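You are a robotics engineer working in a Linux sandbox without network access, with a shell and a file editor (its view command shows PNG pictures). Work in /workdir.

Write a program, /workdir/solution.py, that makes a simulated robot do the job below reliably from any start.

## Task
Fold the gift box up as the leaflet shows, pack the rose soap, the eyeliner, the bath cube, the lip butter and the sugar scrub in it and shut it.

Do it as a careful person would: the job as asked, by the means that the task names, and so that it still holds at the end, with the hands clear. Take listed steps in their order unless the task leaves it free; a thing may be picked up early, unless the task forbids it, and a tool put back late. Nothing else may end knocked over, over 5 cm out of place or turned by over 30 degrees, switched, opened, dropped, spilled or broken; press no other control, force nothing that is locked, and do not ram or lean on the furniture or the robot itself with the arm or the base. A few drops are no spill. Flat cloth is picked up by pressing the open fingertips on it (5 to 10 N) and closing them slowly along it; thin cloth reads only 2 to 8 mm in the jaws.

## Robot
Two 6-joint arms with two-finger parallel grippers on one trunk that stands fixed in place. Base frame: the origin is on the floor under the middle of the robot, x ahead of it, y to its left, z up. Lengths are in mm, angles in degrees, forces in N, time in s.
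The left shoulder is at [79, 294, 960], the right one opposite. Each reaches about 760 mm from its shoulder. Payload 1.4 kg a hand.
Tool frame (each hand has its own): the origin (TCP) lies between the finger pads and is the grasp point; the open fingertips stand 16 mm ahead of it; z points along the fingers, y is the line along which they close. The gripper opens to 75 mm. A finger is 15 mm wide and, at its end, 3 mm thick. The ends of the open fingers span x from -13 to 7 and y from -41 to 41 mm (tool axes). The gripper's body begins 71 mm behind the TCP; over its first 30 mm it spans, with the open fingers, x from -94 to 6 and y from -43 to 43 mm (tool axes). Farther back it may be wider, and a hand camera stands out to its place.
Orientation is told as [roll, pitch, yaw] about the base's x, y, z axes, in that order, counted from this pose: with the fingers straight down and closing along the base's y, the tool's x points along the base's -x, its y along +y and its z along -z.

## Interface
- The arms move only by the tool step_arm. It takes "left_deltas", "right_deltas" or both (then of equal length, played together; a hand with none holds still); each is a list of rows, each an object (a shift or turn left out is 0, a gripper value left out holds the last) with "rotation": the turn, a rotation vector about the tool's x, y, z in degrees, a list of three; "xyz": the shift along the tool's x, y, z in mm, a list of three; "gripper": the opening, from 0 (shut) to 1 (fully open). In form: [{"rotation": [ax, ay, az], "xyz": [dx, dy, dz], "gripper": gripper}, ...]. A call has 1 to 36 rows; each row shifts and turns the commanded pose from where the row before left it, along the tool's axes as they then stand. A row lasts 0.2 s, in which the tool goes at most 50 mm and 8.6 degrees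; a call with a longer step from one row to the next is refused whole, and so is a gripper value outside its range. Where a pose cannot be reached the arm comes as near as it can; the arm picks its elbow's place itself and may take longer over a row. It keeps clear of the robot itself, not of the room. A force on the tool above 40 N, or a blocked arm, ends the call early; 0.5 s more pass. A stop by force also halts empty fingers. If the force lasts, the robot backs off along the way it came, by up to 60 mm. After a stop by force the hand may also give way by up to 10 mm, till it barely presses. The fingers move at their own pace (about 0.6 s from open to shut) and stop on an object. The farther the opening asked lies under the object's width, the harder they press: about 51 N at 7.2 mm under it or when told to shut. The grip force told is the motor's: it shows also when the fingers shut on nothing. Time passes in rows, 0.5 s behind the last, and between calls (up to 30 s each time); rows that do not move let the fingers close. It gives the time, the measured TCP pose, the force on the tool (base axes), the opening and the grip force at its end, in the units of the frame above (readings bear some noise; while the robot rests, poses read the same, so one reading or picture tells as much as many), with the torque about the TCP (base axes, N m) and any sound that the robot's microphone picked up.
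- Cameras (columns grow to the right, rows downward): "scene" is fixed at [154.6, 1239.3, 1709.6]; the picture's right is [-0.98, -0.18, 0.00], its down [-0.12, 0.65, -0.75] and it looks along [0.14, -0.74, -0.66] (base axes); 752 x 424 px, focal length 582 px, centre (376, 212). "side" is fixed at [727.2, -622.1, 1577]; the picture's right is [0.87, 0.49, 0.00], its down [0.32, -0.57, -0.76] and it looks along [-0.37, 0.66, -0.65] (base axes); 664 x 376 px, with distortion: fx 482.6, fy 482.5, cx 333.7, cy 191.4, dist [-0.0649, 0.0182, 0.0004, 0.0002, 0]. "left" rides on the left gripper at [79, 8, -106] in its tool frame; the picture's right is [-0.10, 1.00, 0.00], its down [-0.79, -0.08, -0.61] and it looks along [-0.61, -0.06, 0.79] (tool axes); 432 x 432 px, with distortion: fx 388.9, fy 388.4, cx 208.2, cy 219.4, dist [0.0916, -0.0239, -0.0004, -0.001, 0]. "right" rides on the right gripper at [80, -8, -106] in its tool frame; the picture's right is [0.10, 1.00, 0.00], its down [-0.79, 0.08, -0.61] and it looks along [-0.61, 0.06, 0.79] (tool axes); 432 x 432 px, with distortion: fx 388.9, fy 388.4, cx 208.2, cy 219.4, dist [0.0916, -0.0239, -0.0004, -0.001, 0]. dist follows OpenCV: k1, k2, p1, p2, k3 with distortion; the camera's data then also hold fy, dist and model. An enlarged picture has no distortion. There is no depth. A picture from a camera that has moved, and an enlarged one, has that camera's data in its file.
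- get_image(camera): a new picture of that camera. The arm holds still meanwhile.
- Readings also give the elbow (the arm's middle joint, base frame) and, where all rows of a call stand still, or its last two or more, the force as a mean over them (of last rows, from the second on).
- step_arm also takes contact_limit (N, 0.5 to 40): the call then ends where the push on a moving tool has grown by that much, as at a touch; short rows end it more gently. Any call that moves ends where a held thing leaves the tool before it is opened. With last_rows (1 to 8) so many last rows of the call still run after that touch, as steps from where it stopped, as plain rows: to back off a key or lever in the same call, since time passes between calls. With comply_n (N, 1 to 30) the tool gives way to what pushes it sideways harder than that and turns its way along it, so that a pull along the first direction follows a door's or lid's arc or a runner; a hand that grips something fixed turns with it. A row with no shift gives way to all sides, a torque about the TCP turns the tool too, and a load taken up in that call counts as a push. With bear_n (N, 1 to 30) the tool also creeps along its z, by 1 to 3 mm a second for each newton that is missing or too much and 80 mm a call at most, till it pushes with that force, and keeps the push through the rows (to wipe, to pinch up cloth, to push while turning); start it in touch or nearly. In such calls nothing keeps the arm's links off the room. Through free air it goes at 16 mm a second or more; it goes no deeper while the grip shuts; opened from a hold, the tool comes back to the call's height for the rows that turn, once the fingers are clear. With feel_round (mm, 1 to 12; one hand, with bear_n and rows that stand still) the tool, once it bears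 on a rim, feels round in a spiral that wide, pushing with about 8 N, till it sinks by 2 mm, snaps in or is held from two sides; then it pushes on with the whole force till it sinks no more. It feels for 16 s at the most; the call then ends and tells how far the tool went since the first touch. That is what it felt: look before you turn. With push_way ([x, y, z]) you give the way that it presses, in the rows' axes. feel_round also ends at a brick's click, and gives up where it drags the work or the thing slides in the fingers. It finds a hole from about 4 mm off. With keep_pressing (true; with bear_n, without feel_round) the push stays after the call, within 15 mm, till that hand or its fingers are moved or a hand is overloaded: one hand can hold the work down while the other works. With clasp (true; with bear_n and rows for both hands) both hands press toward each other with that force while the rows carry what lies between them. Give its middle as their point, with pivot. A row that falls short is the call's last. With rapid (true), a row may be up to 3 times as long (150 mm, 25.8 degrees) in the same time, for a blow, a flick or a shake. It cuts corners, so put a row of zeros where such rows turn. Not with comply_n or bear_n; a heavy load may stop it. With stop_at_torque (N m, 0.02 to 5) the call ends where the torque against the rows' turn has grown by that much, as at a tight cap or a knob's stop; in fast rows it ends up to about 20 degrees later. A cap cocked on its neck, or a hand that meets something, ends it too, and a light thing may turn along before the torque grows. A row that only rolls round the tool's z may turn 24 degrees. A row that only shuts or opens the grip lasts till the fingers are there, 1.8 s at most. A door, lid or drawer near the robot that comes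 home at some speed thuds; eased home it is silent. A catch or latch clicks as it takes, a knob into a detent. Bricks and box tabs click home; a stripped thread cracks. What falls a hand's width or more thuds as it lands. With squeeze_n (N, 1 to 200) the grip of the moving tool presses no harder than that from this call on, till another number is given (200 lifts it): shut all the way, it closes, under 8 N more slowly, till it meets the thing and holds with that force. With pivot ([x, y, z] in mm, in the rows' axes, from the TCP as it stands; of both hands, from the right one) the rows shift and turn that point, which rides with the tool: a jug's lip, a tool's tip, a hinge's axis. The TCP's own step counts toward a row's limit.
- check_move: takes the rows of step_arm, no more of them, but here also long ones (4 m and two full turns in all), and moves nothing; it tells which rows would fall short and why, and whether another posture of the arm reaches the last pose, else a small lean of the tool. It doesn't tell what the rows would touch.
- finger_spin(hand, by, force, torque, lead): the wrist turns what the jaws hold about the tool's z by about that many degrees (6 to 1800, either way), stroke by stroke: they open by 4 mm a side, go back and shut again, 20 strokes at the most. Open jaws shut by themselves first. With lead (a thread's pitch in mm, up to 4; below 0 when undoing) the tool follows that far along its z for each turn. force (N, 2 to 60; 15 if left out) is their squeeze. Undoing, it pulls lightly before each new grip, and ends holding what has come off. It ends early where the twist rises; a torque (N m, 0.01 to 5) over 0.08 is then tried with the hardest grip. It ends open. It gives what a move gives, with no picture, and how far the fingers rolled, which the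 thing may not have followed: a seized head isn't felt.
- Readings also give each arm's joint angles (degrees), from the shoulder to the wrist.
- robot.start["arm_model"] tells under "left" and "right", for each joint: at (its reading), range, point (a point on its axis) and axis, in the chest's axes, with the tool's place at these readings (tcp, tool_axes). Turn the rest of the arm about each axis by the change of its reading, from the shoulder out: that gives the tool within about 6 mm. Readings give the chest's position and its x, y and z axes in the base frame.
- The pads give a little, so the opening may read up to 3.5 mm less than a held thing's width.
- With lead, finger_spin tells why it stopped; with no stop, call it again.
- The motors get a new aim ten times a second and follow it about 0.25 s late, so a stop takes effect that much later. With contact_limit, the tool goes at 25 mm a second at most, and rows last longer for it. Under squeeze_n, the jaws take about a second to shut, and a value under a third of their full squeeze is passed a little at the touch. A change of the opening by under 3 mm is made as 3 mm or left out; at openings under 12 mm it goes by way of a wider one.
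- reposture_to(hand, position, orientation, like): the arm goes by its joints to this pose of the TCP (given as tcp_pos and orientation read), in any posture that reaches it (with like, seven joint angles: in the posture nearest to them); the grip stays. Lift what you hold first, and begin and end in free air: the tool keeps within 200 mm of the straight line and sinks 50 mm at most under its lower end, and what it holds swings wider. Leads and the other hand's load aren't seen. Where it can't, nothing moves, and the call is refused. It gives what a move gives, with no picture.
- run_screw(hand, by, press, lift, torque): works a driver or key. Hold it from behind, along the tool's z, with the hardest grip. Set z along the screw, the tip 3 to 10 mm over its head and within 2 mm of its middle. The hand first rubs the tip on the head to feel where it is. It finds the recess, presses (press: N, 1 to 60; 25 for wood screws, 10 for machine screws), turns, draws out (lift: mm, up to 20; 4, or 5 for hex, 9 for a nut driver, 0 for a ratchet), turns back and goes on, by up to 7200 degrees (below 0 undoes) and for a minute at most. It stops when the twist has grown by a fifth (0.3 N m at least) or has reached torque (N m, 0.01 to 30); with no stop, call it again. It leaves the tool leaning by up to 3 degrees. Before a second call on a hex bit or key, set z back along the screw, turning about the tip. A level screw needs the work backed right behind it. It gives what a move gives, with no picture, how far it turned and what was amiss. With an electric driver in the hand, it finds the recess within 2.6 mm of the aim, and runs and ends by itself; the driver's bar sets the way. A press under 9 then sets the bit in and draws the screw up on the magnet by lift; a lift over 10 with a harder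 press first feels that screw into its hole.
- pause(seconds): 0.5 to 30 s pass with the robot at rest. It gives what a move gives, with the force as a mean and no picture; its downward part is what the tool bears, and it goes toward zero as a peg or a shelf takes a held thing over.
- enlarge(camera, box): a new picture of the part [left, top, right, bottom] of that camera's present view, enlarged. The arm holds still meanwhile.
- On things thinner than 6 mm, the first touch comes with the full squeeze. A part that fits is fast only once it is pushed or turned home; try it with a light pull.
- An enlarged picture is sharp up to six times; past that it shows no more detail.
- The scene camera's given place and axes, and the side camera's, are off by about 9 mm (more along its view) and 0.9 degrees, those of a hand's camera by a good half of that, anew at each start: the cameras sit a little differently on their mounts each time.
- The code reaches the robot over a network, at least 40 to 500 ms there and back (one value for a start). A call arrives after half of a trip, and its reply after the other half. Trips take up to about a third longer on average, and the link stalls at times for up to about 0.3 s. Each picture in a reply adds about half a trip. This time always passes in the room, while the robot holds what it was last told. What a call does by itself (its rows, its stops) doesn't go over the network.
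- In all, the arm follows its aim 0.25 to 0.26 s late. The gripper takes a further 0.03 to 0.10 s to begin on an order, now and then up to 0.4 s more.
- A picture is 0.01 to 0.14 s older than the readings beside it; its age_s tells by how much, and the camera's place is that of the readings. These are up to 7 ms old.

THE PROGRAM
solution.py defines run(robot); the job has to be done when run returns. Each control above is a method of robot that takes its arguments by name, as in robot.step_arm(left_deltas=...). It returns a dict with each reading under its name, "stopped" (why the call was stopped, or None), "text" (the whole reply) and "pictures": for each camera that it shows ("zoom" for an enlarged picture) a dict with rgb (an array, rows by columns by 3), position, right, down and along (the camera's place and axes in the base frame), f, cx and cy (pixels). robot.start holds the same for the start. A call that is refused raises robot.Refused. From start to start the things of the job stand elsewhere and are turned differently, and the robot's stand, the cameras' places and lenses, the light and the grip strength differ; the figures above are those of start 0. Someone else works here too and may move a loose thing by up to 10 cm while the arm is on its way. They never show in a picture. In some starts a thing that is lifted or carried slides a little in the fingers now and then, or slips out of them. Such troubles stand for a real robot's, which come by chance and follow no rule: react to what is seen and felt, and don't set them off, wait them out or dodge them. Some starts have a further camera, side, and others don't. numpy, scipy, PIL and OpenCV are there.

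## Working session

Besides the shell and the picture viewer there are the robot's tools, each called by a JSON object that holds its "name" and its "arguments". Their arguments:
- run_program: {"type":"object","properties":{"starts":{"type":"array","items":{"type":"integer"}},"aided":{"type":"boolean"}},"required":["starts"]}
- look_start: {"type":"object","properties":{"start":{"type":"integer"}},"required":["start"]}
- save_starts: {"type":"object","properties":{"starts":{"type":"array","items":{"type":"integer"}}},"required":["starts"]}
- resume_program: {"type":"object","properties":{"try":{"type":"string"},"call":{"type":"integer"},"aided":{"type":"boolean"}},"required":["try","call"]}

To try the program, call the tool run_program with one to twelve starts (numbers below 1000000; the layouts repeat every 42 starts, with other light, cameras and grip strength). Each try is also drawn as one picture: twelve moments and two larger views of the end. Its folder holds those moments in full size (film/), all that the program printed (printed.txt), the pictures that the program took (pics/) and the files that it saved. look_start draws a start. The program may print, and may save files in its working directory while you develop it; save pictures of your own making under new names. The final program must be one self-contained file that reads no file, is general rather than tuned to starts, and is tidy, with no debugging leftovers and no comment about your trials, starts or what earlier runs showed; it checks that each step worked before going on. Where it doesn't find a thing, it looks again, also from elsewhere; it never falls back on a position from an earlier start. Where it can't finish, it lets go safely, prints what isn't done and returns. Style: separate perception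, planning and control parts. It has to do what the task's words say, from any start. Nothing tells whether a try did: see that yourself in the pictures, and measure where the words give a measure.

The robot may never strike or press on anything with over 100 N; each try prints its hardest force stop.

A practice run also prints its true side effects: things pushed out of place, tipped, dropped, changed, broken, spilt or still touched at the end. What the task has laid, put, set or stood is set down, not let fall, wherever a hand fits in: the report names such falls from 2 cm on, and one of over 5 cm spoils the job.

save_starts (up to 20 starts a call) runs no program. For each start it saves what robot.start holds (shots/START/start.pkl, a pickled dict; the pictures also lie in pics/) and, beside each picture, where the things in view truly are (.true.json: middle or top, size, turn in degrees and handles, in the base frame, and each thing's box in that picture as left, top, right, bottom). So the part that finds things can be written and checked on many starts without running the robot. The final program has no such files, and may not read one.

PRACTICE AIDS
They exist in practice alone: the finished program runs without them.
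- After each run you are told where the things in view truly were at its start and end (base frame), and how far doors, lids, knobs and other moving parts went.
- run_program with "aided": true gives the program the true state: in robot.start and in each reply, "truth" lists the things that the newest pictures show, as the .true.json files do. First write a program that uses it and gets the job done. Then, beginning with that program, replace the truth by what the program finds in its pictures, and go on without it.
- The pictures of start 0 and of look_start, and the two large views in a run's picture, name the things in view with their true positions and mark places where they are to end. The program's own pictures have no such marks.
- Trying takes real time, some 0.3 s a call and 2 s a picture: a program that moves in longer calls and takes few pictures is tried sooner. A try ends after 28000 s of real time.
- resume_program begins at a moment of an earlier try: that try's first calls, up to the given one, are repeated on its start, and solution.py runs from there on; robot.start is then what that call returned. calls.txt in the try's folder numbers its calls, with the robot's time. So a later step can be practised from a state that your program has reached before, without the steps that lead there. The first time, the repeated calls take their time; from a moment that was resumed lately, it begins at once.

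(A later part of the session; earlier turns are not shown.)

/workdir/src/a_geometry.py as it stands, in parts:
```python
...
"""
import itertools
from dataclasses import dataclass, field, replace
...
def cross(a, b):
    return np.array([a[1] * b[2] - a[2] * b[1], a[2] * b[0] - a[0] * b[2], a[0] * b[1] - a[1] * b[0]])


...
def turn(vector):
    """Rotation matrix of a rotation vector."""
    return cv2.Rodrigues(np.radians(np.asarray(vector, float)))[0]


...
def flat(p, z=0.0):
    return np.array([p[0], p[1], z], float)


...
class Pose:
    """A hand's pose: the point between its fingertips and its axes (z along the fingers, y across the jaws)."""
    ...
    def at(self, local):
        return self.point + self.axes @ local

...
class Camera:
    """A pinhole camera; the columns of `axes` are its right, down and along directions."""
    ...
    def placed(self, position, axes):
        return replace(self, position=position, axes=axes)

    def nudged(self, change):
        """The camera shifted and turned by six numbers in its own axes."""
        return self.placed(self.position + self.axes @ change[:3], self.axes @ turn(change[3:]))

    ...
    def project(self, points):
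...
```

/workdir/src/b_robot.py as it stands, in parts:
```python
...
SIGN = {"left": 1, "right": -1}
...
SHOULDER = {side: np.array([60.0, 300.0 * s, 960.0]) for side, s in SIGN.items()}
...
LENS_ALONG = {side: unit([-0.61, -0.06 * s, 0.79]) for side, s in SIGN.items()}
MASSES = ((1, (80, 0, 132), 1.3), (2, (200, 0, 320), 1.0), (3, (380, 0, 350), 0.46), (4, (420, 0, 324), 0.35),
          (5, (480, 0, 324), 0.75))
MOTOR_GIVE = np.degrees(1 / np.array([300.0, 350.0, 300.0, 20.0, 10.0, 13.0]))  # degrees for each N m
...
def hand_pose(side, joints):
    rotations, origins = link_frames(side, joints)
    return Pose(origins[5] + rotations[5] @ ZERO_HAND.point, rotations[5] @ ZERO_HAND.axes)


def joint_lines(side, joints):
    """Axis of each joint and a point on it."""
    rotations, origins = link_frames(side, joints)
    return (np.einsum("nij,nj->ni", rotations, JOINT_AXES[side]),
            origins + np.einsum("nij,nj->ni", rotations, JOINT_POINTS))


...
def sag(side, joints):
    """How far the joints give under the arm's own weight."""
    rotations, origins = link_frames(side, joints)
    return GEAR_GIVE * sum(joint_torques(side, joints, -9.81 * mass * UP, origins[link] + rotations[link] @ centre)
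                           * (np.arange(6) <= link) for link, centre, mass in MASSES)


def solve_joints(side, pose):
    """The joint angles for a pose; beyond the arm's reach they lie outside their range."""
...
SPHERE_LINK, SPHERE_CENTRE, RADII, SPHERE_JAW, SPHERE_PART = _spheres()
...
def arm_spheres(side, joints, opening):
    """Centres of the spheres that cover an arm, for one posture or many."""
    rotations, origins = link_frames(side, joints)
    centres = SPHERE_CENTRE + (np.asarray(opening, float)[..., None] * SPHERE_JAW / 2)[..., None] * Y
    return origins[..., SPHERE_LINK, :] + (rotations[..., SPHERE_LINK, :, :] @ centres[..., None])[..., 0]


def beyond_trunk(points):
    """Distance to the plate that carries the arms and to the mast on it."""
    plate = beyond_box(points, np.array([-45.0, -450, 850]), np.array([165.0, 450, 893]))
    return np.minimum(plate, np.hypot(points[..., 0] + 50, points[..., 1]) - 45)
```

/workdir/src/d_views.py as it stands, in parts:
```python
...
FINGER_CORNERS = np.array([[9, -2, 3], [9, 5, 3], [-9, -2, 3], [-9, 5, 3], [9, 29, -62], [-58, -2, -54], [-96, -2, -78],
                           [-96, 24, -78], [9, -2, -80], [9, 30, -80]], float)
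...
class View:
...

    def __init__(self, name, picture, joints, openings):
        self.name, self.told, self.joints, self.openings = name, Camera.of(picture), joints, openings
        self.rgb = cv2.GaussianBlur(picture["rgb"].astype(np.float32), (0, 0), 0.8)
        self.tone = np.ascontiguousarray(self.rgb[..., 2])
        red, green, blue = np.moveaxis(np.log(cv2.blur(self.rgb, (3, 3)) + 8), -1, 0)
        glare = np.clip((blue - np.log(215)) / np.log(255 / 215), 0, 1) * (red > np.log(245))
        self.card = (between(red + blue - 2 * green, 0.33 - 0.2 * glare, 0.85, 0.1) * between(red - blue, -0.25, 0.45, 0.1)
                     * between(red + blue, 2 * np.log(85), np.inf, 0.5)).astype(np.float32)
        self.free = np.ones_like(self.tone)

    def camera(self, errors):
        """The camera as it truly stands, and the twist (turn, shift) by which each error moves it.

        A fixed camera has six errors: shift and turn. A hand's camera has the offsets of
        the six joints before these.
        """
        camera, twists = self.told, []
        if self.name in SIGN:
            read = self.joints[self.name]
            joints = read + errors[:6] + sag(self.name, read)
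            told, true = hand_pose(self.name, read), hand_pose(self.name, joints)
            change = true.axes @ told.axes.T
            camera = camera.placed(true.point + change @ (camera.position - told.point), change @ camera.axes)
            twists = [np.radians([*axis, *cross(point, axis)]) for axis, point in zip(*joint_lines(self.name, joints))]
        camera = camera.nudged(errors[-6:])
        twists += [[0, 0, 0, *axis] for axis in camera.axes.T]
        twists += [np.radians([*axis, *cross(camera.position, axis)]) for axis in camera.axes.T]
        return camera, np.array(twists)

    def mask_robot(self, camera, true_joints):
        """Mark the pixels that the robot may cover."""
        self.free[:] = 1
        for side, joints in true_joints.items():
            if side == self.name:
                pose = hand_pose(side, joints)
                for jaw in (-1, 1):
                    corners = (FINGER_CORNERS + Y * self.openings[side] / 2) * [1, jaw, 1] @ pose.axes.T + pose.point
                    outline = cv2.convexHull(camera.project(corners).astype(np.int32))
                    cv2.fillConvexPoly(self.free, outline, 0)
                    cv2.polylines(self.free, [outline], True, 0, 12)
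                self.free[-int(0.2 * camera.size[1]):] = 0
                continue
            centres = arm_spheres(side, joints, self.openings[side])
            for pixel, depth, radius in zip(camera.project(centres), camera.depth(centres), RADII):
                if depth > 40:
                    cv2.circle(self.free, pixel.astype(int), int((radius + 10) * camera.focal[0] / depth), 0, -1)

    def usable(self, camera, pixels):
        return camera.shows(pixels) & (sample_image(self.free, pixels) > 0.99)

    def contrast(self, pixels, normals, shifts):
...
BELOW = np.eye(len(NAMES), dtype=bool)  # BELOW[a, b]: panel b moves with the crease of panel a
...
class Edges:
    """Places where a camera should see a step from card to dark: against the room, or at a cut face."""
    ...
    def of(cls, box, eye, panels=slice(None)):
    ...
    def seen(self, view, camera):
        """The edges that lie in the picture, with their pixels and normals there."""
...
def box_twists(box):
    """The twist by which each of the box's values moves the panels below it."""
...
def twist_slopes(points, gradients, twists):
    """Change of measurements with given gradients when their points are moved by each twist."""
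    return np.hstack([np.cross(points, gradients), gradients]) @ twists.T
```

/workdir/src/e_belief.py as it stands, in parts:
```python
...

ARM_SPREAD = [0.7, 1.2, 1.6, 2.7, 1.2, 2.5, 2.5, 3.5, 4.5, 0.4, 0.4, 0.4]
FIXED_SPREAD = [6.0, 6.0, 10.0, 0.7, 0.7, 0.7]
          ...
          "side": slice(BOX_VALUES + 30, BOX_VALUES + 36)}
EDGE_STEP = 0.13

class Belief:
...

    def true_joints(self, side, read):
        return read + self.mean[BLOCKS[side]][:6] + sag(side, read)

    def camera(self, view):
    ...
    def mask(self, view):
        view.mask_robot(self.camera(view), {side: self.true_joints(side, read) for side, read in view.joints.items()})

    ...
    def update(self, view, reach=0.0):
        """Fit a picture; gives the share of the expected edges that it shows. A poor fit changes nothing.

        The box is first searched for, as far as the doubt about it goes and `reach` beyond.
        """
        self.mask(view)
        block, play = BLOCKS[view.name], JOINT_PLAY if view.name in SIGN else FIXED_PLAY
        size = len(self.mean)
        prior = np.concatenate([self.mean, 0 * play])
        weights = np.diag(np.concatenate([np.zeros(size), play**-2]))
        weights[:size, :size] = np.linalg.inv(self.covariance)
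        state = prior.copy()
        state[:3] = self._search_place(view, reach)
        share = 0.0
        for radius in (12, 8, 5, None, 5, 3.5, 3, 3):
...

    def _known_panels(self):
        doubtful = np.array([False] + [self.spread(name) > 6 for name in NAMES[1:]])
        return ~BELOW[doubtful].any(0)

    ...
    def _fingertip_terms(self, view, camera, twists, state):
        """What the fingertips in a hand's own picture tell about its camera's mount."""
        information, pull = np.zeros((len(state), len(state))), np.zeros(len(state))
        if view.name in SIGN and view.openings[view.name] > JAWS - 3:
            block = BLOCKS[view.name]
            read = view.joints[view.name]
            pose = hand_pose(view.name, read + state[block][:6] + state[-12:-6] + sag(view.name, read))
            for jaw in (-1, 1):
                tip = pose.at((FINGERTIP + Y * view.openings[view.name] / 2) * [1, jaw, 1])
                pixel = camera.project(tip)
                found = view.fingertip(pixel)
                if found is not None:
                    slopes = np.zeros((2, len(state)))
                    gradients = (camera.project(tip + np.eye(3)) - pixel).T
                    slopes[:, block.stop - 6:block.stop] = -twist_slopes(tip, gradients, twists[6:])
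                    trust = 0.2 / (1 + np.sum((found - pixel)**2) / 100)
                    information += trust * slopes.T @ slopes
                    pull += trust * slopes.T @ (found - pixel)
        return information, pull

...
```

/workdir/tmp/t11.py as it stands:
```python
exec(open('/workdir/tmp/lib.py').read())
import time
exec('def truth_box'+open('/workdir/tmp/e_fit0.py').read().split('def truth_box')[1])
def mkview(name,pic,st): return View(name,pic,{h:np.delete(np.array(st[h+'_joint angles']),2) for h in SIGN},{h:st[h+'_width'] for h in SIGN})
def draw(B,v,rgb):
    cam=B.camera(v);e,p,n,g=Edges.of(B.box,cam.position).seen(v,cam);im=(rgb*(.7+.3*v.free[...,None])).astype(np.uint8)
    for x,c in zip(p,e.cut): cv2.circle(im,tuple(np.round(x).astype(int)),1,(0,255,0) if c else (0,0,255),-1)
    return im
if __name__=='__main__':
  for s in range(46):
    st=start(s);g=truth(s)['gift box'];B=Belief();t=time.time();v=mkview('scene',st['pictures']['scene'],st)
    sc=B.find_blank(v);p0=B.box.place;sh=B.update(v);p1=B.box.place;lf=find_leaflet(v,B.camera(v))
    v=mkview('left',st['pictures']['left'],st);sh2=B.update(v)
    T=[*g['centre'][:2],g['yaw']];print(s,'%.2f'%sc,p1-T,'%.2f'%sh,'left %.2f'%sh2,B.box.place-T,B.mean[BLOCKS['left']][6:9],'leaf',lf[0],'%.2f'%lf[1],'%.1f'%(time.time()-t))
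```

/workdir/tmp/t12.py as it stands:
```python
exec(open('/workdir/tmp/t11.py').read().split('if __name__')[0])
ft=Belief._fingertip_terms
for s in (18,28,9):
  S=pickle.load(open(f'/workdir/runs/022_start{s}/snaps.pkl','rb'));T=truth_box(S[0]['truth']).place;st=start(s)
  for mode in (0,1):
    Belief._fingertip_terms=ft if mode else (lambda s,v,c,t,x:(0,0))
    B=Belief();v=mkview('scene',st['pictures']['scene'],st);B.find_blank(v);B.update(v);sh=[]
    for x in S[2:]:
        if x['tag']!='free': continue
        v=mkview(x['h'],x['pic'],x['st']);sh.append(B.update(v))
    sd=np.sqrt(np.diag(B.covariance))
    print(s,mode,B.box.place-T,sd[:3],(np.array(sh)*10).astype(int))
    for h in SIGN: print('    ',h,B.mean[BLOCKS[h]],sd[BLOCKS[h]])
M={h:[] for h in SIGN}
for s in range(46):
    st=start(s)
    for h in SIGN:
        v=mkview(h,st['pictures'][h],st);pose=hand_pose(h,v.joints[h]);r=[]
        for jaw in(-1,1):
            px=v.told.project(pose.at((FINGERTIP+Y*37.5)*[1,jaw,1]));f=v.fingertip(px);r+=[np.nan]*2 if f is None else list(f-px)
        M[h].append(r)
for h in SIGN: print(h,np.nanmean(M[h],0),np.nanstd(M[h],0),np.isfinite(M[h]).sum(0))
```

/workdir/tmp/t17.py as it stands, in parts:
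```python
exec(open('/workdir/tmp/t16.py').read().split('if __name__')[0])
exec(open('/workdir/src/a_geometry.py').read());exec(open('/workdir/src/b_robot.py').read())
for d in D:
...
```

```bash
cd /workdir
python - <<'E'
s=open('src/b_robot.py').read()
s=s.replace('''def beyond_trunk(points):''','''class ArmModel:
    """An arm as it truly is. Its errors: shift (3) and tilt (2) of its foot, and an offset for each joint.

    Postures are given as the motors read them.
    """
    USUAL_SAG = np.array([0.0, 0.35, 0.45, 0.15, 0.0, 0.0])

    def __init__(self, side, errors):
        self.side, self.offsets = side, errors[5:11]
        self.tilt = turn(flat(errors[3:5]))
        self.shift = errors[:3] + SHOULDER[side] - self.tilt @ SHOULDER[side]

    def _placed(self, points):
        return points @ self.tilt.T + self.shift

    def _joints(self, posture):
        return posture + self.offsets + sag(self.side, posture)

    def pose(self, posture):
        pose = hand_pose(self.side, self._joints(posture))
        return Pose(self._placed(pose.point), self.tilt @ pose.axes)

    def spheres(self, postures, opening):
        return self._placed(arm_spheres(self.side, postures + self.offsets + self.USUAL_SAG, opening))

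    def twists(self, posture):
        """The twist (turn, shift) by which each error moves the hand."""
        axes, points = joint_lines(self.side, self._joints(posture))
        lines = [(X, SHOULDER[self.side]), (Y, SHOULDER[self.side]), *zip(axes @ self.tilt.T, self._placed(points))]
        return [[0, 0, 0, *axis] for axis in np.eye(3)] + [np.radians([*axis, *cross(at, axis)]) for axis, at in lines]

    def posture(self, pose, exact=False):
        joints = solve_joints(self.side, Pose((pose.point - self.shift) @ self.tilt, self.tilt.T @ pose.axes))
        return joints - self.offsets - (sag(self.side, joints) if exact else self.USUAL_SAG)


def beyond_trunk(points):''')
s=s.replace("(4, (420, 0, 324), 0.35),\n          (5, (480, 0, 324), 0.75))","(4, (420, 0, 324), 0.35),\n          (5, (495, 0, 322), 1.1))")
open('src/b_robot.py','w').write(s)

s=open('src/d_views.py').read()
a=s.index("    def camera(self, errors):");b=s.index("    def usable(self")
s=s[:a]+'''    def camera(self, errors):
        """The camera as it truly stands, and the twist (turn, shift) by which each error moves it.

        A camera has six errors of its mount: shift and turn. A hand's camera has its arm's errors before these.
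        """
        camera, twists = self.told, []
        if self.name in SIGN:
            model, posture = ArmModel(self.name, errors), self.postures[self.name]
            pose = model.pose(posture)
            camera, twists = camera.placed(pose.at(self.mount.point), pose.axes @ self.mount.axes), model.twists(posture)
        camera = camera.nudged(errors[-6:])
        twists += [[0, 0, 0, *axis] for axis in camera.axes.T]
        twists += [np.radians([*axis, *cross(camera.position, axis)]) for axis in camera.axes.T]
        return camera, np.array(twists)

    def moved(self, posture):
        """The view that this hand's camera would have in another posture, for planning."""
        view = copy.copy(self)
        view.postures = {**self.postures, self.name: posture}
        return view

    def mask_robot(self, camera, models):
        """Mark the pixels that the robot may cover."""
        self.free[:] = 1
        for side, model in models.items():
            if side == self.name:
                pose = model.pose(self.postures[side])
                for jaw in (-1, 1):
                    corners = (FINGER_CORNERS + Y * self.openings[side] / 2) * [1, jaw, 1] @ pose.axes.T + pose.point
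                    outline = cv2.convexHull(camera.project(corners).astype(np.int32))
                    cv2.fillConvexPoly(self.free, outline, 0)
                    cv2.polylines(self.free, [outline], True, 0, 8)
                self.free[-int(0.2 * camera.size[1]):] = 0
                continue
            centres = model.spheres(self.postures[side], self.openings[side])
            for pixel, depth, radius in zip(camera.project(centres), camera.depth(centres), RADII):
                if depth > 40:
                    cv2.circle(self.free, pixel.astype(int), int((radius + 10) * camera.focal[0] / depth), 0, -1)

'''+s[b:]
s=s.replace('''    def __init__(self, name, picture, joints, openings):
        self.name, self.told, self.joints, self.openings = name, Camera.of(picture), joints, openings
''','''    def __init__(self, name, picture, postures, openings):
        self.name, self.told, self.postures, self.openings = name, Camera.of(picture), postures, openings
        if name in SIGN:
            hand = hand_pose(name, postures[name])
            self.mount = Pose((self.told.position - hand.point) @ hand.axes, hand.axes.T @ self.told.axes)
''')
open('src/d_views.py','w').write(s)

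s=open('src/a_geometry.py').read()
s=s.replace("import itertools","import copy\nimport itertools")
open('src/a_geometry.py','w').write(s)

s=open('src/e_belief.py').read()
a=s.index("ARM_SPREAD =");b=s.index("EDGE_STEP")
s=s[:a]+'''MOUNT_SPREAD, MOUNT_PLAY = [2.5, 3.5, 5.5, 0.4, 0.4, 0.4], [0.15, 0.15, 0.15, 0.02, 0.02, 0.02]
ARM_SPREAD = [7.0, 5.0, 2.5, 0.45, 0.7, 0.6, 0.8, 0.8, 2.6, 1.3, 2.8] + MOUNT_SPREAD
ARM_PLAY = np.array([0.1, 0.1, 0.1, 0.01, 0.01, 0.1, 0.04, 0.04, 0.1, 0.1, 0.06] + MOUNT_PLAY)
FIXED_SPREAD = [6.0, 6.0, 10.0, 0.7, 0.7, 0.7]
FIXED_PLAY = np.array([0.3, 0.3, 0.5, 0.02, 0.02, 0.02])
BOX_VALUES = 2 + len(NAMES)
_ENDS = np.cumsum([0, BOX_VALUES] + 2 * [len(ARM_SPREAD)] + 2 * [len(FIXED_SPREAD)])
BLOCKS = {name: slice(*_ENDS[i:i + 2]) for i, name in enumerate(("box", "left", "right", "scene", "side"))}
'''+s[b:]
s=s.replace('''    def true_joints(self, side, read):
        return read + self.mean[BLOCKS[side]][:6] + sag(side, read)
''','''    def model(self, side):
        return ArmModel(side, self.mean[BLOCKS[side]])
''')
s=s.replace("{side: self.true_joints(side, read) for side, read in view.joints.items()}","{side: self.model(side) for side in SIGN}")
s=s.replace("JOINT_PLAY if","ARM_PLAY if")
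s=s.replace('''            read = view.joints[view.name]
            pose = hand_pose(view.name, read + state[block][:6] + state[-12:-6] + sag(view.name, read))
''','''            pose = ArmModel(view.name, state[block] + state[len(self.mean):]).pose(view.postures[view.name])
''')
s=s.replace("twists[6:])","twists[-6:])")
s=s.replace('''    def _known_panels(self):''','''    def promise(self, view):
        """How much a view would tell: the gain in information, and the number of edge samples on each panel."""
        block, box = BLOCKS[view.name], self.box
        camera, twists = view.camera(self.mean[block])
        edges, _, _, gradients = Edges.of(box, camera.position).seen(view, camera)
        moving = twist_slopes(edges.points, gradients, box_twists(box))
        moving[:, 3:] *= BELOW[1:, edges.panel].T
        slopes = np.hstack([moving, -twist_slopes(edges.points, gradients, twists)]) / 2
        slots = np.r_[BLOCKS["box"], block]
        play = np.diag(np.r_[np.zeros(BOX_VALUES), ARM_PLAY if view.name in SIGN else FIXED_PLAY]**2)
        gain = np.linalg.slogdet(np.eye(len(slots)) + slopes.T @ slopes @ (self.covariance[np.ix_(slots, slots)] + play))[1]
        gain -= np.linalg.slogdet(np.eye(len(slots)) + slopes.T @ slopes @ play)[1]
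        return gain / 2, np.bincount(edges.panel, minlength=len(NAMES))

    def _known_panels(self):''')
open('src/e_belief.py','w').write(s)
E
sed -i 's/v.joints\[h\]/v.postures[h]/' tmp/t12.py; python tmp/t12.py 2>&1 | grep -v Warn | head -20
```

```text
  for h in SIGN: print(h,np.nanmean(M[h],0),np.nanstd(M[h],0),np.isfinite(M[h]).sum(0))
  var = nanvar(a, axis=axis, dtype=dtype, out=out, ddof=ddof,
18 0 [-3.1 -4.4 -0.3] [4.1 3.6 0.3] [ 8  6  9  9 10 10 10 10 10 10 10 10 10 10 10  9 10 10 10 10 10 10  9 10 10]
     left [-7.6  2.5  0.   0.2 -0.6  0.3 -0.3 -0.1 -1.6 -1.   4.   0.2 -0.7 11.9 -0.   0.3  0.2] [4.1 3.3 1.4 0.1 0.2 0.3 0.3 0.3 0.3 0.1 0.4 0.9 0.8 0.7 0.2 0.2 0.3]
     right [ 9.5 -2.7 -1.3 -0.2 -0.5 -0.5  0.1 -0.2  3.7  0.3  2.2  2.1 -1.5 -3.1 -0.   0.2  0.1] [5.  3.4 2.  0.3 0.4 0.3 0.5 0.4 0.4 0.2 0.5 1.1 1.  1.3 0.2 0.3 0.3]
18 1 [-3.1 -4.3 -0.4] [4.1 3.6 0.3] [ 8  7  9 10 10 10 10 10 10 10 10  9 10 10 10  9 10 10 10 10 10 10  9 10 10]
     left [-7.8  2.3  0.2  0.3 -0.5  0.3 -0.4 -0.3 -1.3 -1.   4.1  0.3 -2.5 12.6 -0.3  0.3  0.3] [4.1 3.3 1.3 0.1 0.2 0.3 0.3 0.3 0.3 0.1 0.3 0.5 0.4 0.5 0.1 0.2 0.2]
     right [ 9.5 -2.6 -1.4 -0.2 -0.5 -0.5  0.1 -0.2  3.8  0.3  2.2  2.4 -1.7 -3.1 -0.1  0.2  0.1] [5.  3.4 2.  0.3 0.4 0.3 0.5 0.4 0.4 0.2 0.4 1.  0.8 1.2 0.2 0.3 0.3]
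28 0 [-1.2 -0.7  0.5] [4.3 3.6 0.3] [10 10 10 10  9  9 10 10 10 10  6  9  9  9 10  9  9 10 10  5  9  8 10 10 10]
     left [ 2.6  2.5 -0.8  0.  -1.1 -0.3  0.2  0.2  0.6 -1.   4.1  1.  -3.8  1.9 -0.6 -0.  -0.2] [4.1 3.3 1.4 0.1 0.2 0.3 0.3 0.3 0.3 0.1 0.4 0.9 0.7 0.7 0.1 0.3 0.3]
     right [-0.5 -0.6 -0.8 -0.3 -0.7 -0.3 -0.3  0.1 -0.  -1.1 -0.5  1.4 -0.4  4.9  0.2  0.2  0. ] [5.1 3.4 2.  0.3 0.3 0.3 0.5 0.4 0.4 0.2 0.4 1.  0.8 1.1 0.2 0.3 0.3]
28 1 [-1.3 -0.6  0.4] [4.3 3.6 0.3] [10 10 10 10  9  9 10 10 10 10  7  9  9  9 10  9  9 10 10  5  9  8 10 10 10]
     left [ 2.6  2.5 -0.7  0.  -1.1 -0.3  0.2  0.1  0.6 -1.   4.   0.3 -4.5  1.8 -0.7  0.1 -0.3] [4.1 3.3 1.4 0.1 0.2 0.3 0.3 0.3 0.3 0.1 0.3 0.6 0.4 0.6 0.1 0.2 0.2]
     right [-0.6 -0.6 -0.6 -0.5 -0.5 -0.3 -0.4 -0.2  0.2 -1.2 -0.4  1.7 -1.5  4.9  0.1  0.1 -0. ] [5.1 3.4 2.  0.2 0.3 0.3 0.4 0.4 0.4 0.2 0.4 0.8 0.6 0.9 0.2 0.2 0.3]
9 0 [ 3.8  1.  -0.1] [4.4 3.9 0.3] [ 9  9 10 10  9 10 10 10 10 10 10  9  9 10 10  9  9  9  9  9  9 10 10  9  9]
     left [-6.4  2.8  0.9  0.2 -0.9 -0.5  0.1 -0.2 -2.7 -1.8  1.2  0.7  1.9  8.9  0.   0.3  0.1] [4.5 3.4 1.6 0.1 0.2 0.3 0.3 0.3 0.3 0.1 0.4 0.8 0.6 0.8 0.1 0.2 0.3]
     right [-2.2 -0.3  0.9 -0.3 -0.5 -0.1 -0.3  0.  -2.1 -0.6  1.5 -1.9 -3.3 -4.3 -0.4  0.2  0.4] [4.9 3.4 2.1 0.3 0.3 0.4 0.5 0.4 0.4 0.2 0.5 1.  0.8 0.9 0.1 0.2 0.3]
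9 1 [ 3.9  0.9 -0.2] [4.4 3.9 0.3] [ 9  9 10 10  9 10 10 10 10 10 10  9  9 10 10  9  9  9  9  9  9 10 10  9  9]
     left [-6.5  2.8  2.3  0.2 -0.7 -0.5  0.  -0.3 -2.6 -1.8  1.   0.3  0.3  9.8 -0.1  0.4  0.1] [4.5 3.4 1.5 0.1 0.2 0.3 0.3 0.3 0.3 0.1 0.3 0.5 0.4 0.6 0.1 0.2 0.2]
     right [-2.3 -0.2  0.9 -0.3 -0.5 -0.1 -0.3 -0.  -2.1 -0.6  1.5 -1.9 -3.3 -4.2 -0.4  0.2  0.3] [4.9 3.4 2.1 0.3 0.3 0.4 0.5 0.4 0.4 0.2 0.5 1.  0.8 0.9 0.1 0.2 0.3]
```

```bash
cd /workdir && wc -l src/* && cat src/a_geometry.py
```

```text
  199 src/a_geometry.py
  158 src/b_robot.py
  159 src/c_box.py
  198 src/d_views.py
  194 src/e_belief.py
  908 total
"""Fold the gift box, pack the five gifts and shut it.

The file has five parts: geometry, models (robot and box), perception, planning and control.
Lengths are in mm, angles in degrees, forces in N.
"""
import copy
import itertools
from dataclasses import dataclass, field, replace

import cv2
import numpy as np
from scipy import ndimage

# ======================================================================================
# Geometry
# ======================================================================================

X, Y, UP = np.eye(3)
TABLE_Z = 740.0


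def unit(v):
    v = np.asarray(v, float)
    return v / np.linalg.norm(v, axis=-1, keepdims=True)


def cross(a, b):
    return np.array([a[1] * b[2] - a[2] * b[1], a[2] * b[0] - a[0] * b[2], a[0] * b[1] - a[1] * b[0]])


def sind(angle):
    return np.sin(np.radians(angle))


def cosd(angle):
    return np.cos(np.radians(angle))


def wrap(angle, period=360.0):
    return (angle + period / 2) % period - period / 2


def turn(vector):
    """Rotation matrix of a rotation vector."""
    return cv2.Rodrigues(np.radians(np.asarray(vector, float)))[0]


def turn_vector(rotation):
    return np.degrees(cv2.Rodrigues(np.ascontiguousarray(rotation))[0].ravel())


def heading(angle):
    return np.array([cosd(angle), sind(angle), 0.0])


def bearing(v):
    return np.degrees(np.arctan2(v[1], v[0]))


def flat(p, z=0.0):
    return np.array([p[0], p[1], z], float)


def polygon_planes(polygon):
    """Outward normals and offsets of the sides of a convex polygon."""
    polygon = np.asarray(polygon, float)
    step = np.roll(polygon, -1, 0) - polygon
    normals = unit(np.stack([step[:, 1], -step[:, 0]], 1))
    normals *= np.sign(((polygon - polygon.mean(0)) * normals).sum(1))[:, None]
    return normals, (normals * polygon).sum(1)


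def sample_image(image, pixels):
    """Bilinear values of an image at pixel places of any shape."""
    places = np.asarray(pixels, np.float32).reshape(-1, 2)
    count = len(places)
    places = np.pad(places, ((0, -count % 1024 + 1024 * (count == 0)), (0, 0))).reshape(-1, 1024, 2)
    values = cv2.remap(image, places, None, cv2.INTER_LINEAR, borderMode=cv2.BORDER_REPLICATE)
    return values.reshape(-1, *image.shape[2:])[:count].reshape(np.shape(pixels)[:-1] + image.shape[2:])


def grid(centre, reach, step):
    """All places within `reach` of a centre, `step` apart on each axis."""
    return np.array(list(itertools.product(*[c + s * np.arange(-round(r / s), round(r / s) + 1)
                                             for c, r, s in zip(centre, reach, step)])))


def put(points, places):
    """Points, given in a thing's own axes, for each of its places (x, y, yaw): places x points x 3."""
    places = np.asarray(places, float)[..., None, :]
    c, s = cosd(places[..., 2]), sind(places[..., 2])
    x, y, z = np.asarray(points, float).T
    return np.stack([places[..., 0] + c * x - s * y, places[..., 1] + s * x + c * y, z + 0 * c], -1)


def beyond_box(points, low, high):
    """Distance of points to an axis-parallel box, negative inside."""
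    out = np.maximum(low - points, points - high)
    return np.linalg.norm(np.maximum(out, 0), axis=-1) + np.minimum(out.max(-1), 0)


@dataclass(frozen=True, eq=False)
class Pose:
    """A hand's pose: the point between its fingertips and its axes (z along the fingers, y across the jaws)."""
    point: np.ndarray
    axes: np.ndarray

    @classmethod
    def placing(cls, local, at, axes):
        """The pose that brings a point of the hand to a place."""
        return cls(at - axes @ local, axes)

    def at(self, local):
        return self.point + self.axes @ local

    def shifted(self, shift):
        return Pose(self.point + shift, self.axes)

    def backed(self, distance):
        return self.shifted(-distance * self.axes[:, 2])

    def turned(self, vector, about):
        rotation = turn(vector)
        return Pose(about + rotation @ (self.point - about), rotation @ self.axes)

    def gap(self, other):
        """Distance and angle to another pose."""
        return np.linalg.norm(other.point - self.point), np.linalg.norm(turn_vector(self.axes.T @ other.axes))

    def toward(self, other, share):
        return Pose(self.point + share * (other.point - self.point),
                    self.axes @ turn(share * turn_vector(self.axes.T @ other.axes)))


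def hand_axes(across, tilt=0.0, lean=0.0, flip=1):
    """Axes of a hand that points down and closes along `across`.

    `tilt` swings the wrist away from `across`, `lean` swings it toward the hand's camera,
    and `flip` (1 or -1) picks the side on which the camera stands.
    """
    y = flip * across
    upright = np.stack([cross(y, -UP), y, -UP], 1)
    return turn(cross(across, UP) * tilt) @ upright @ turn(-Y * lean)


@dataclass(frozen=True, eq=False)
class Camera:
    """A pinhole camera; the columns of `axes` are its right, down and along directions."""
    position: np.ndarray
    axes: np.ndarray
    focal: np.ndarray
    centre: np.ndarray
    dist: np.ndarray
    size: np.ndarray

    @classmethod
    def of(cls, picture):
        axes = np.stack([picture[k] for k in ("right", "down", "along")], 1).astype(float)
        u, _, vt = np.linalg.svd(axes)
        return cls(np.array(picture["position"], float), u @ vt,
                   np.array([picture["f"], picture.get("fy", picture["f"])], float),
                   np.array([picture["cx"], picture["cy"]], float),
                   np.array(picture.get("dist", np.zeros(5)), float),
                   np.array(picture["rgb"].shape[1::-1]))

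    def placed(self, position, axes):
        return replace(self, position=position, axes=axes)

    def nudged(self, change):
        """The camera shifted and turned by six numbers in its own axes."""
        return self.placed(self.position + self.axes @ change[:3], self.axes @ turn(change[3:]))

    def depth(self, points):
        return (points - self.position) @ self.axes[:, 2]

    def project(self, points):
        local = (points - self.position) @ self.axes
        xy = local[..., :2] / np.maximum(local[..., 2:], 1.0)
        if self.dist.any():
            k1, k2, p1, p2, k3 = self.dist
            x, y = xy[..., 0], xy[..., 1]
            r2 = np.minimum(x * x + y * y, 1.5)
            gain = 1 + r2 * (k1 + r2 * (k2 + r2 * k3))
            xy = np.stack([x * gain + 2 * p1 * x * y + p2 * (r2 + 2 * x * x),
                           y * gain + p1 * (r2 + 2 * y * y) + 2 * p2 * x * y], -1)
        return xy * self.focal + self.centre

    def rays(self, pixels):
        pixels = np.asarray(pixels, float)
        matrix = np.array([[self.focal[0], 0, self.centre[0]], [0, self.focal[1], self.centre[1]], [0, 0, 1]])
        xy = cv2.undistortPoints(pixels.reshape(-1, 1, 2), matrix, self.dist).reshape(pixels.shape)
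        return np.concatenate([xy, np.ones_like(xy[..., :1])], -1) @ self.axes.T

    def on_level(self, pixels, z):
        rays = self.rays(pixels)
        return self.position + rays * ((z - self.position[2]) / np.minimum(rays[..., 2:], -1e-3))

    def shows(self, pixels, border=2.0):
        return ((pixels > border) & (pixels < self.size - 1 - border)).all(-1)
```

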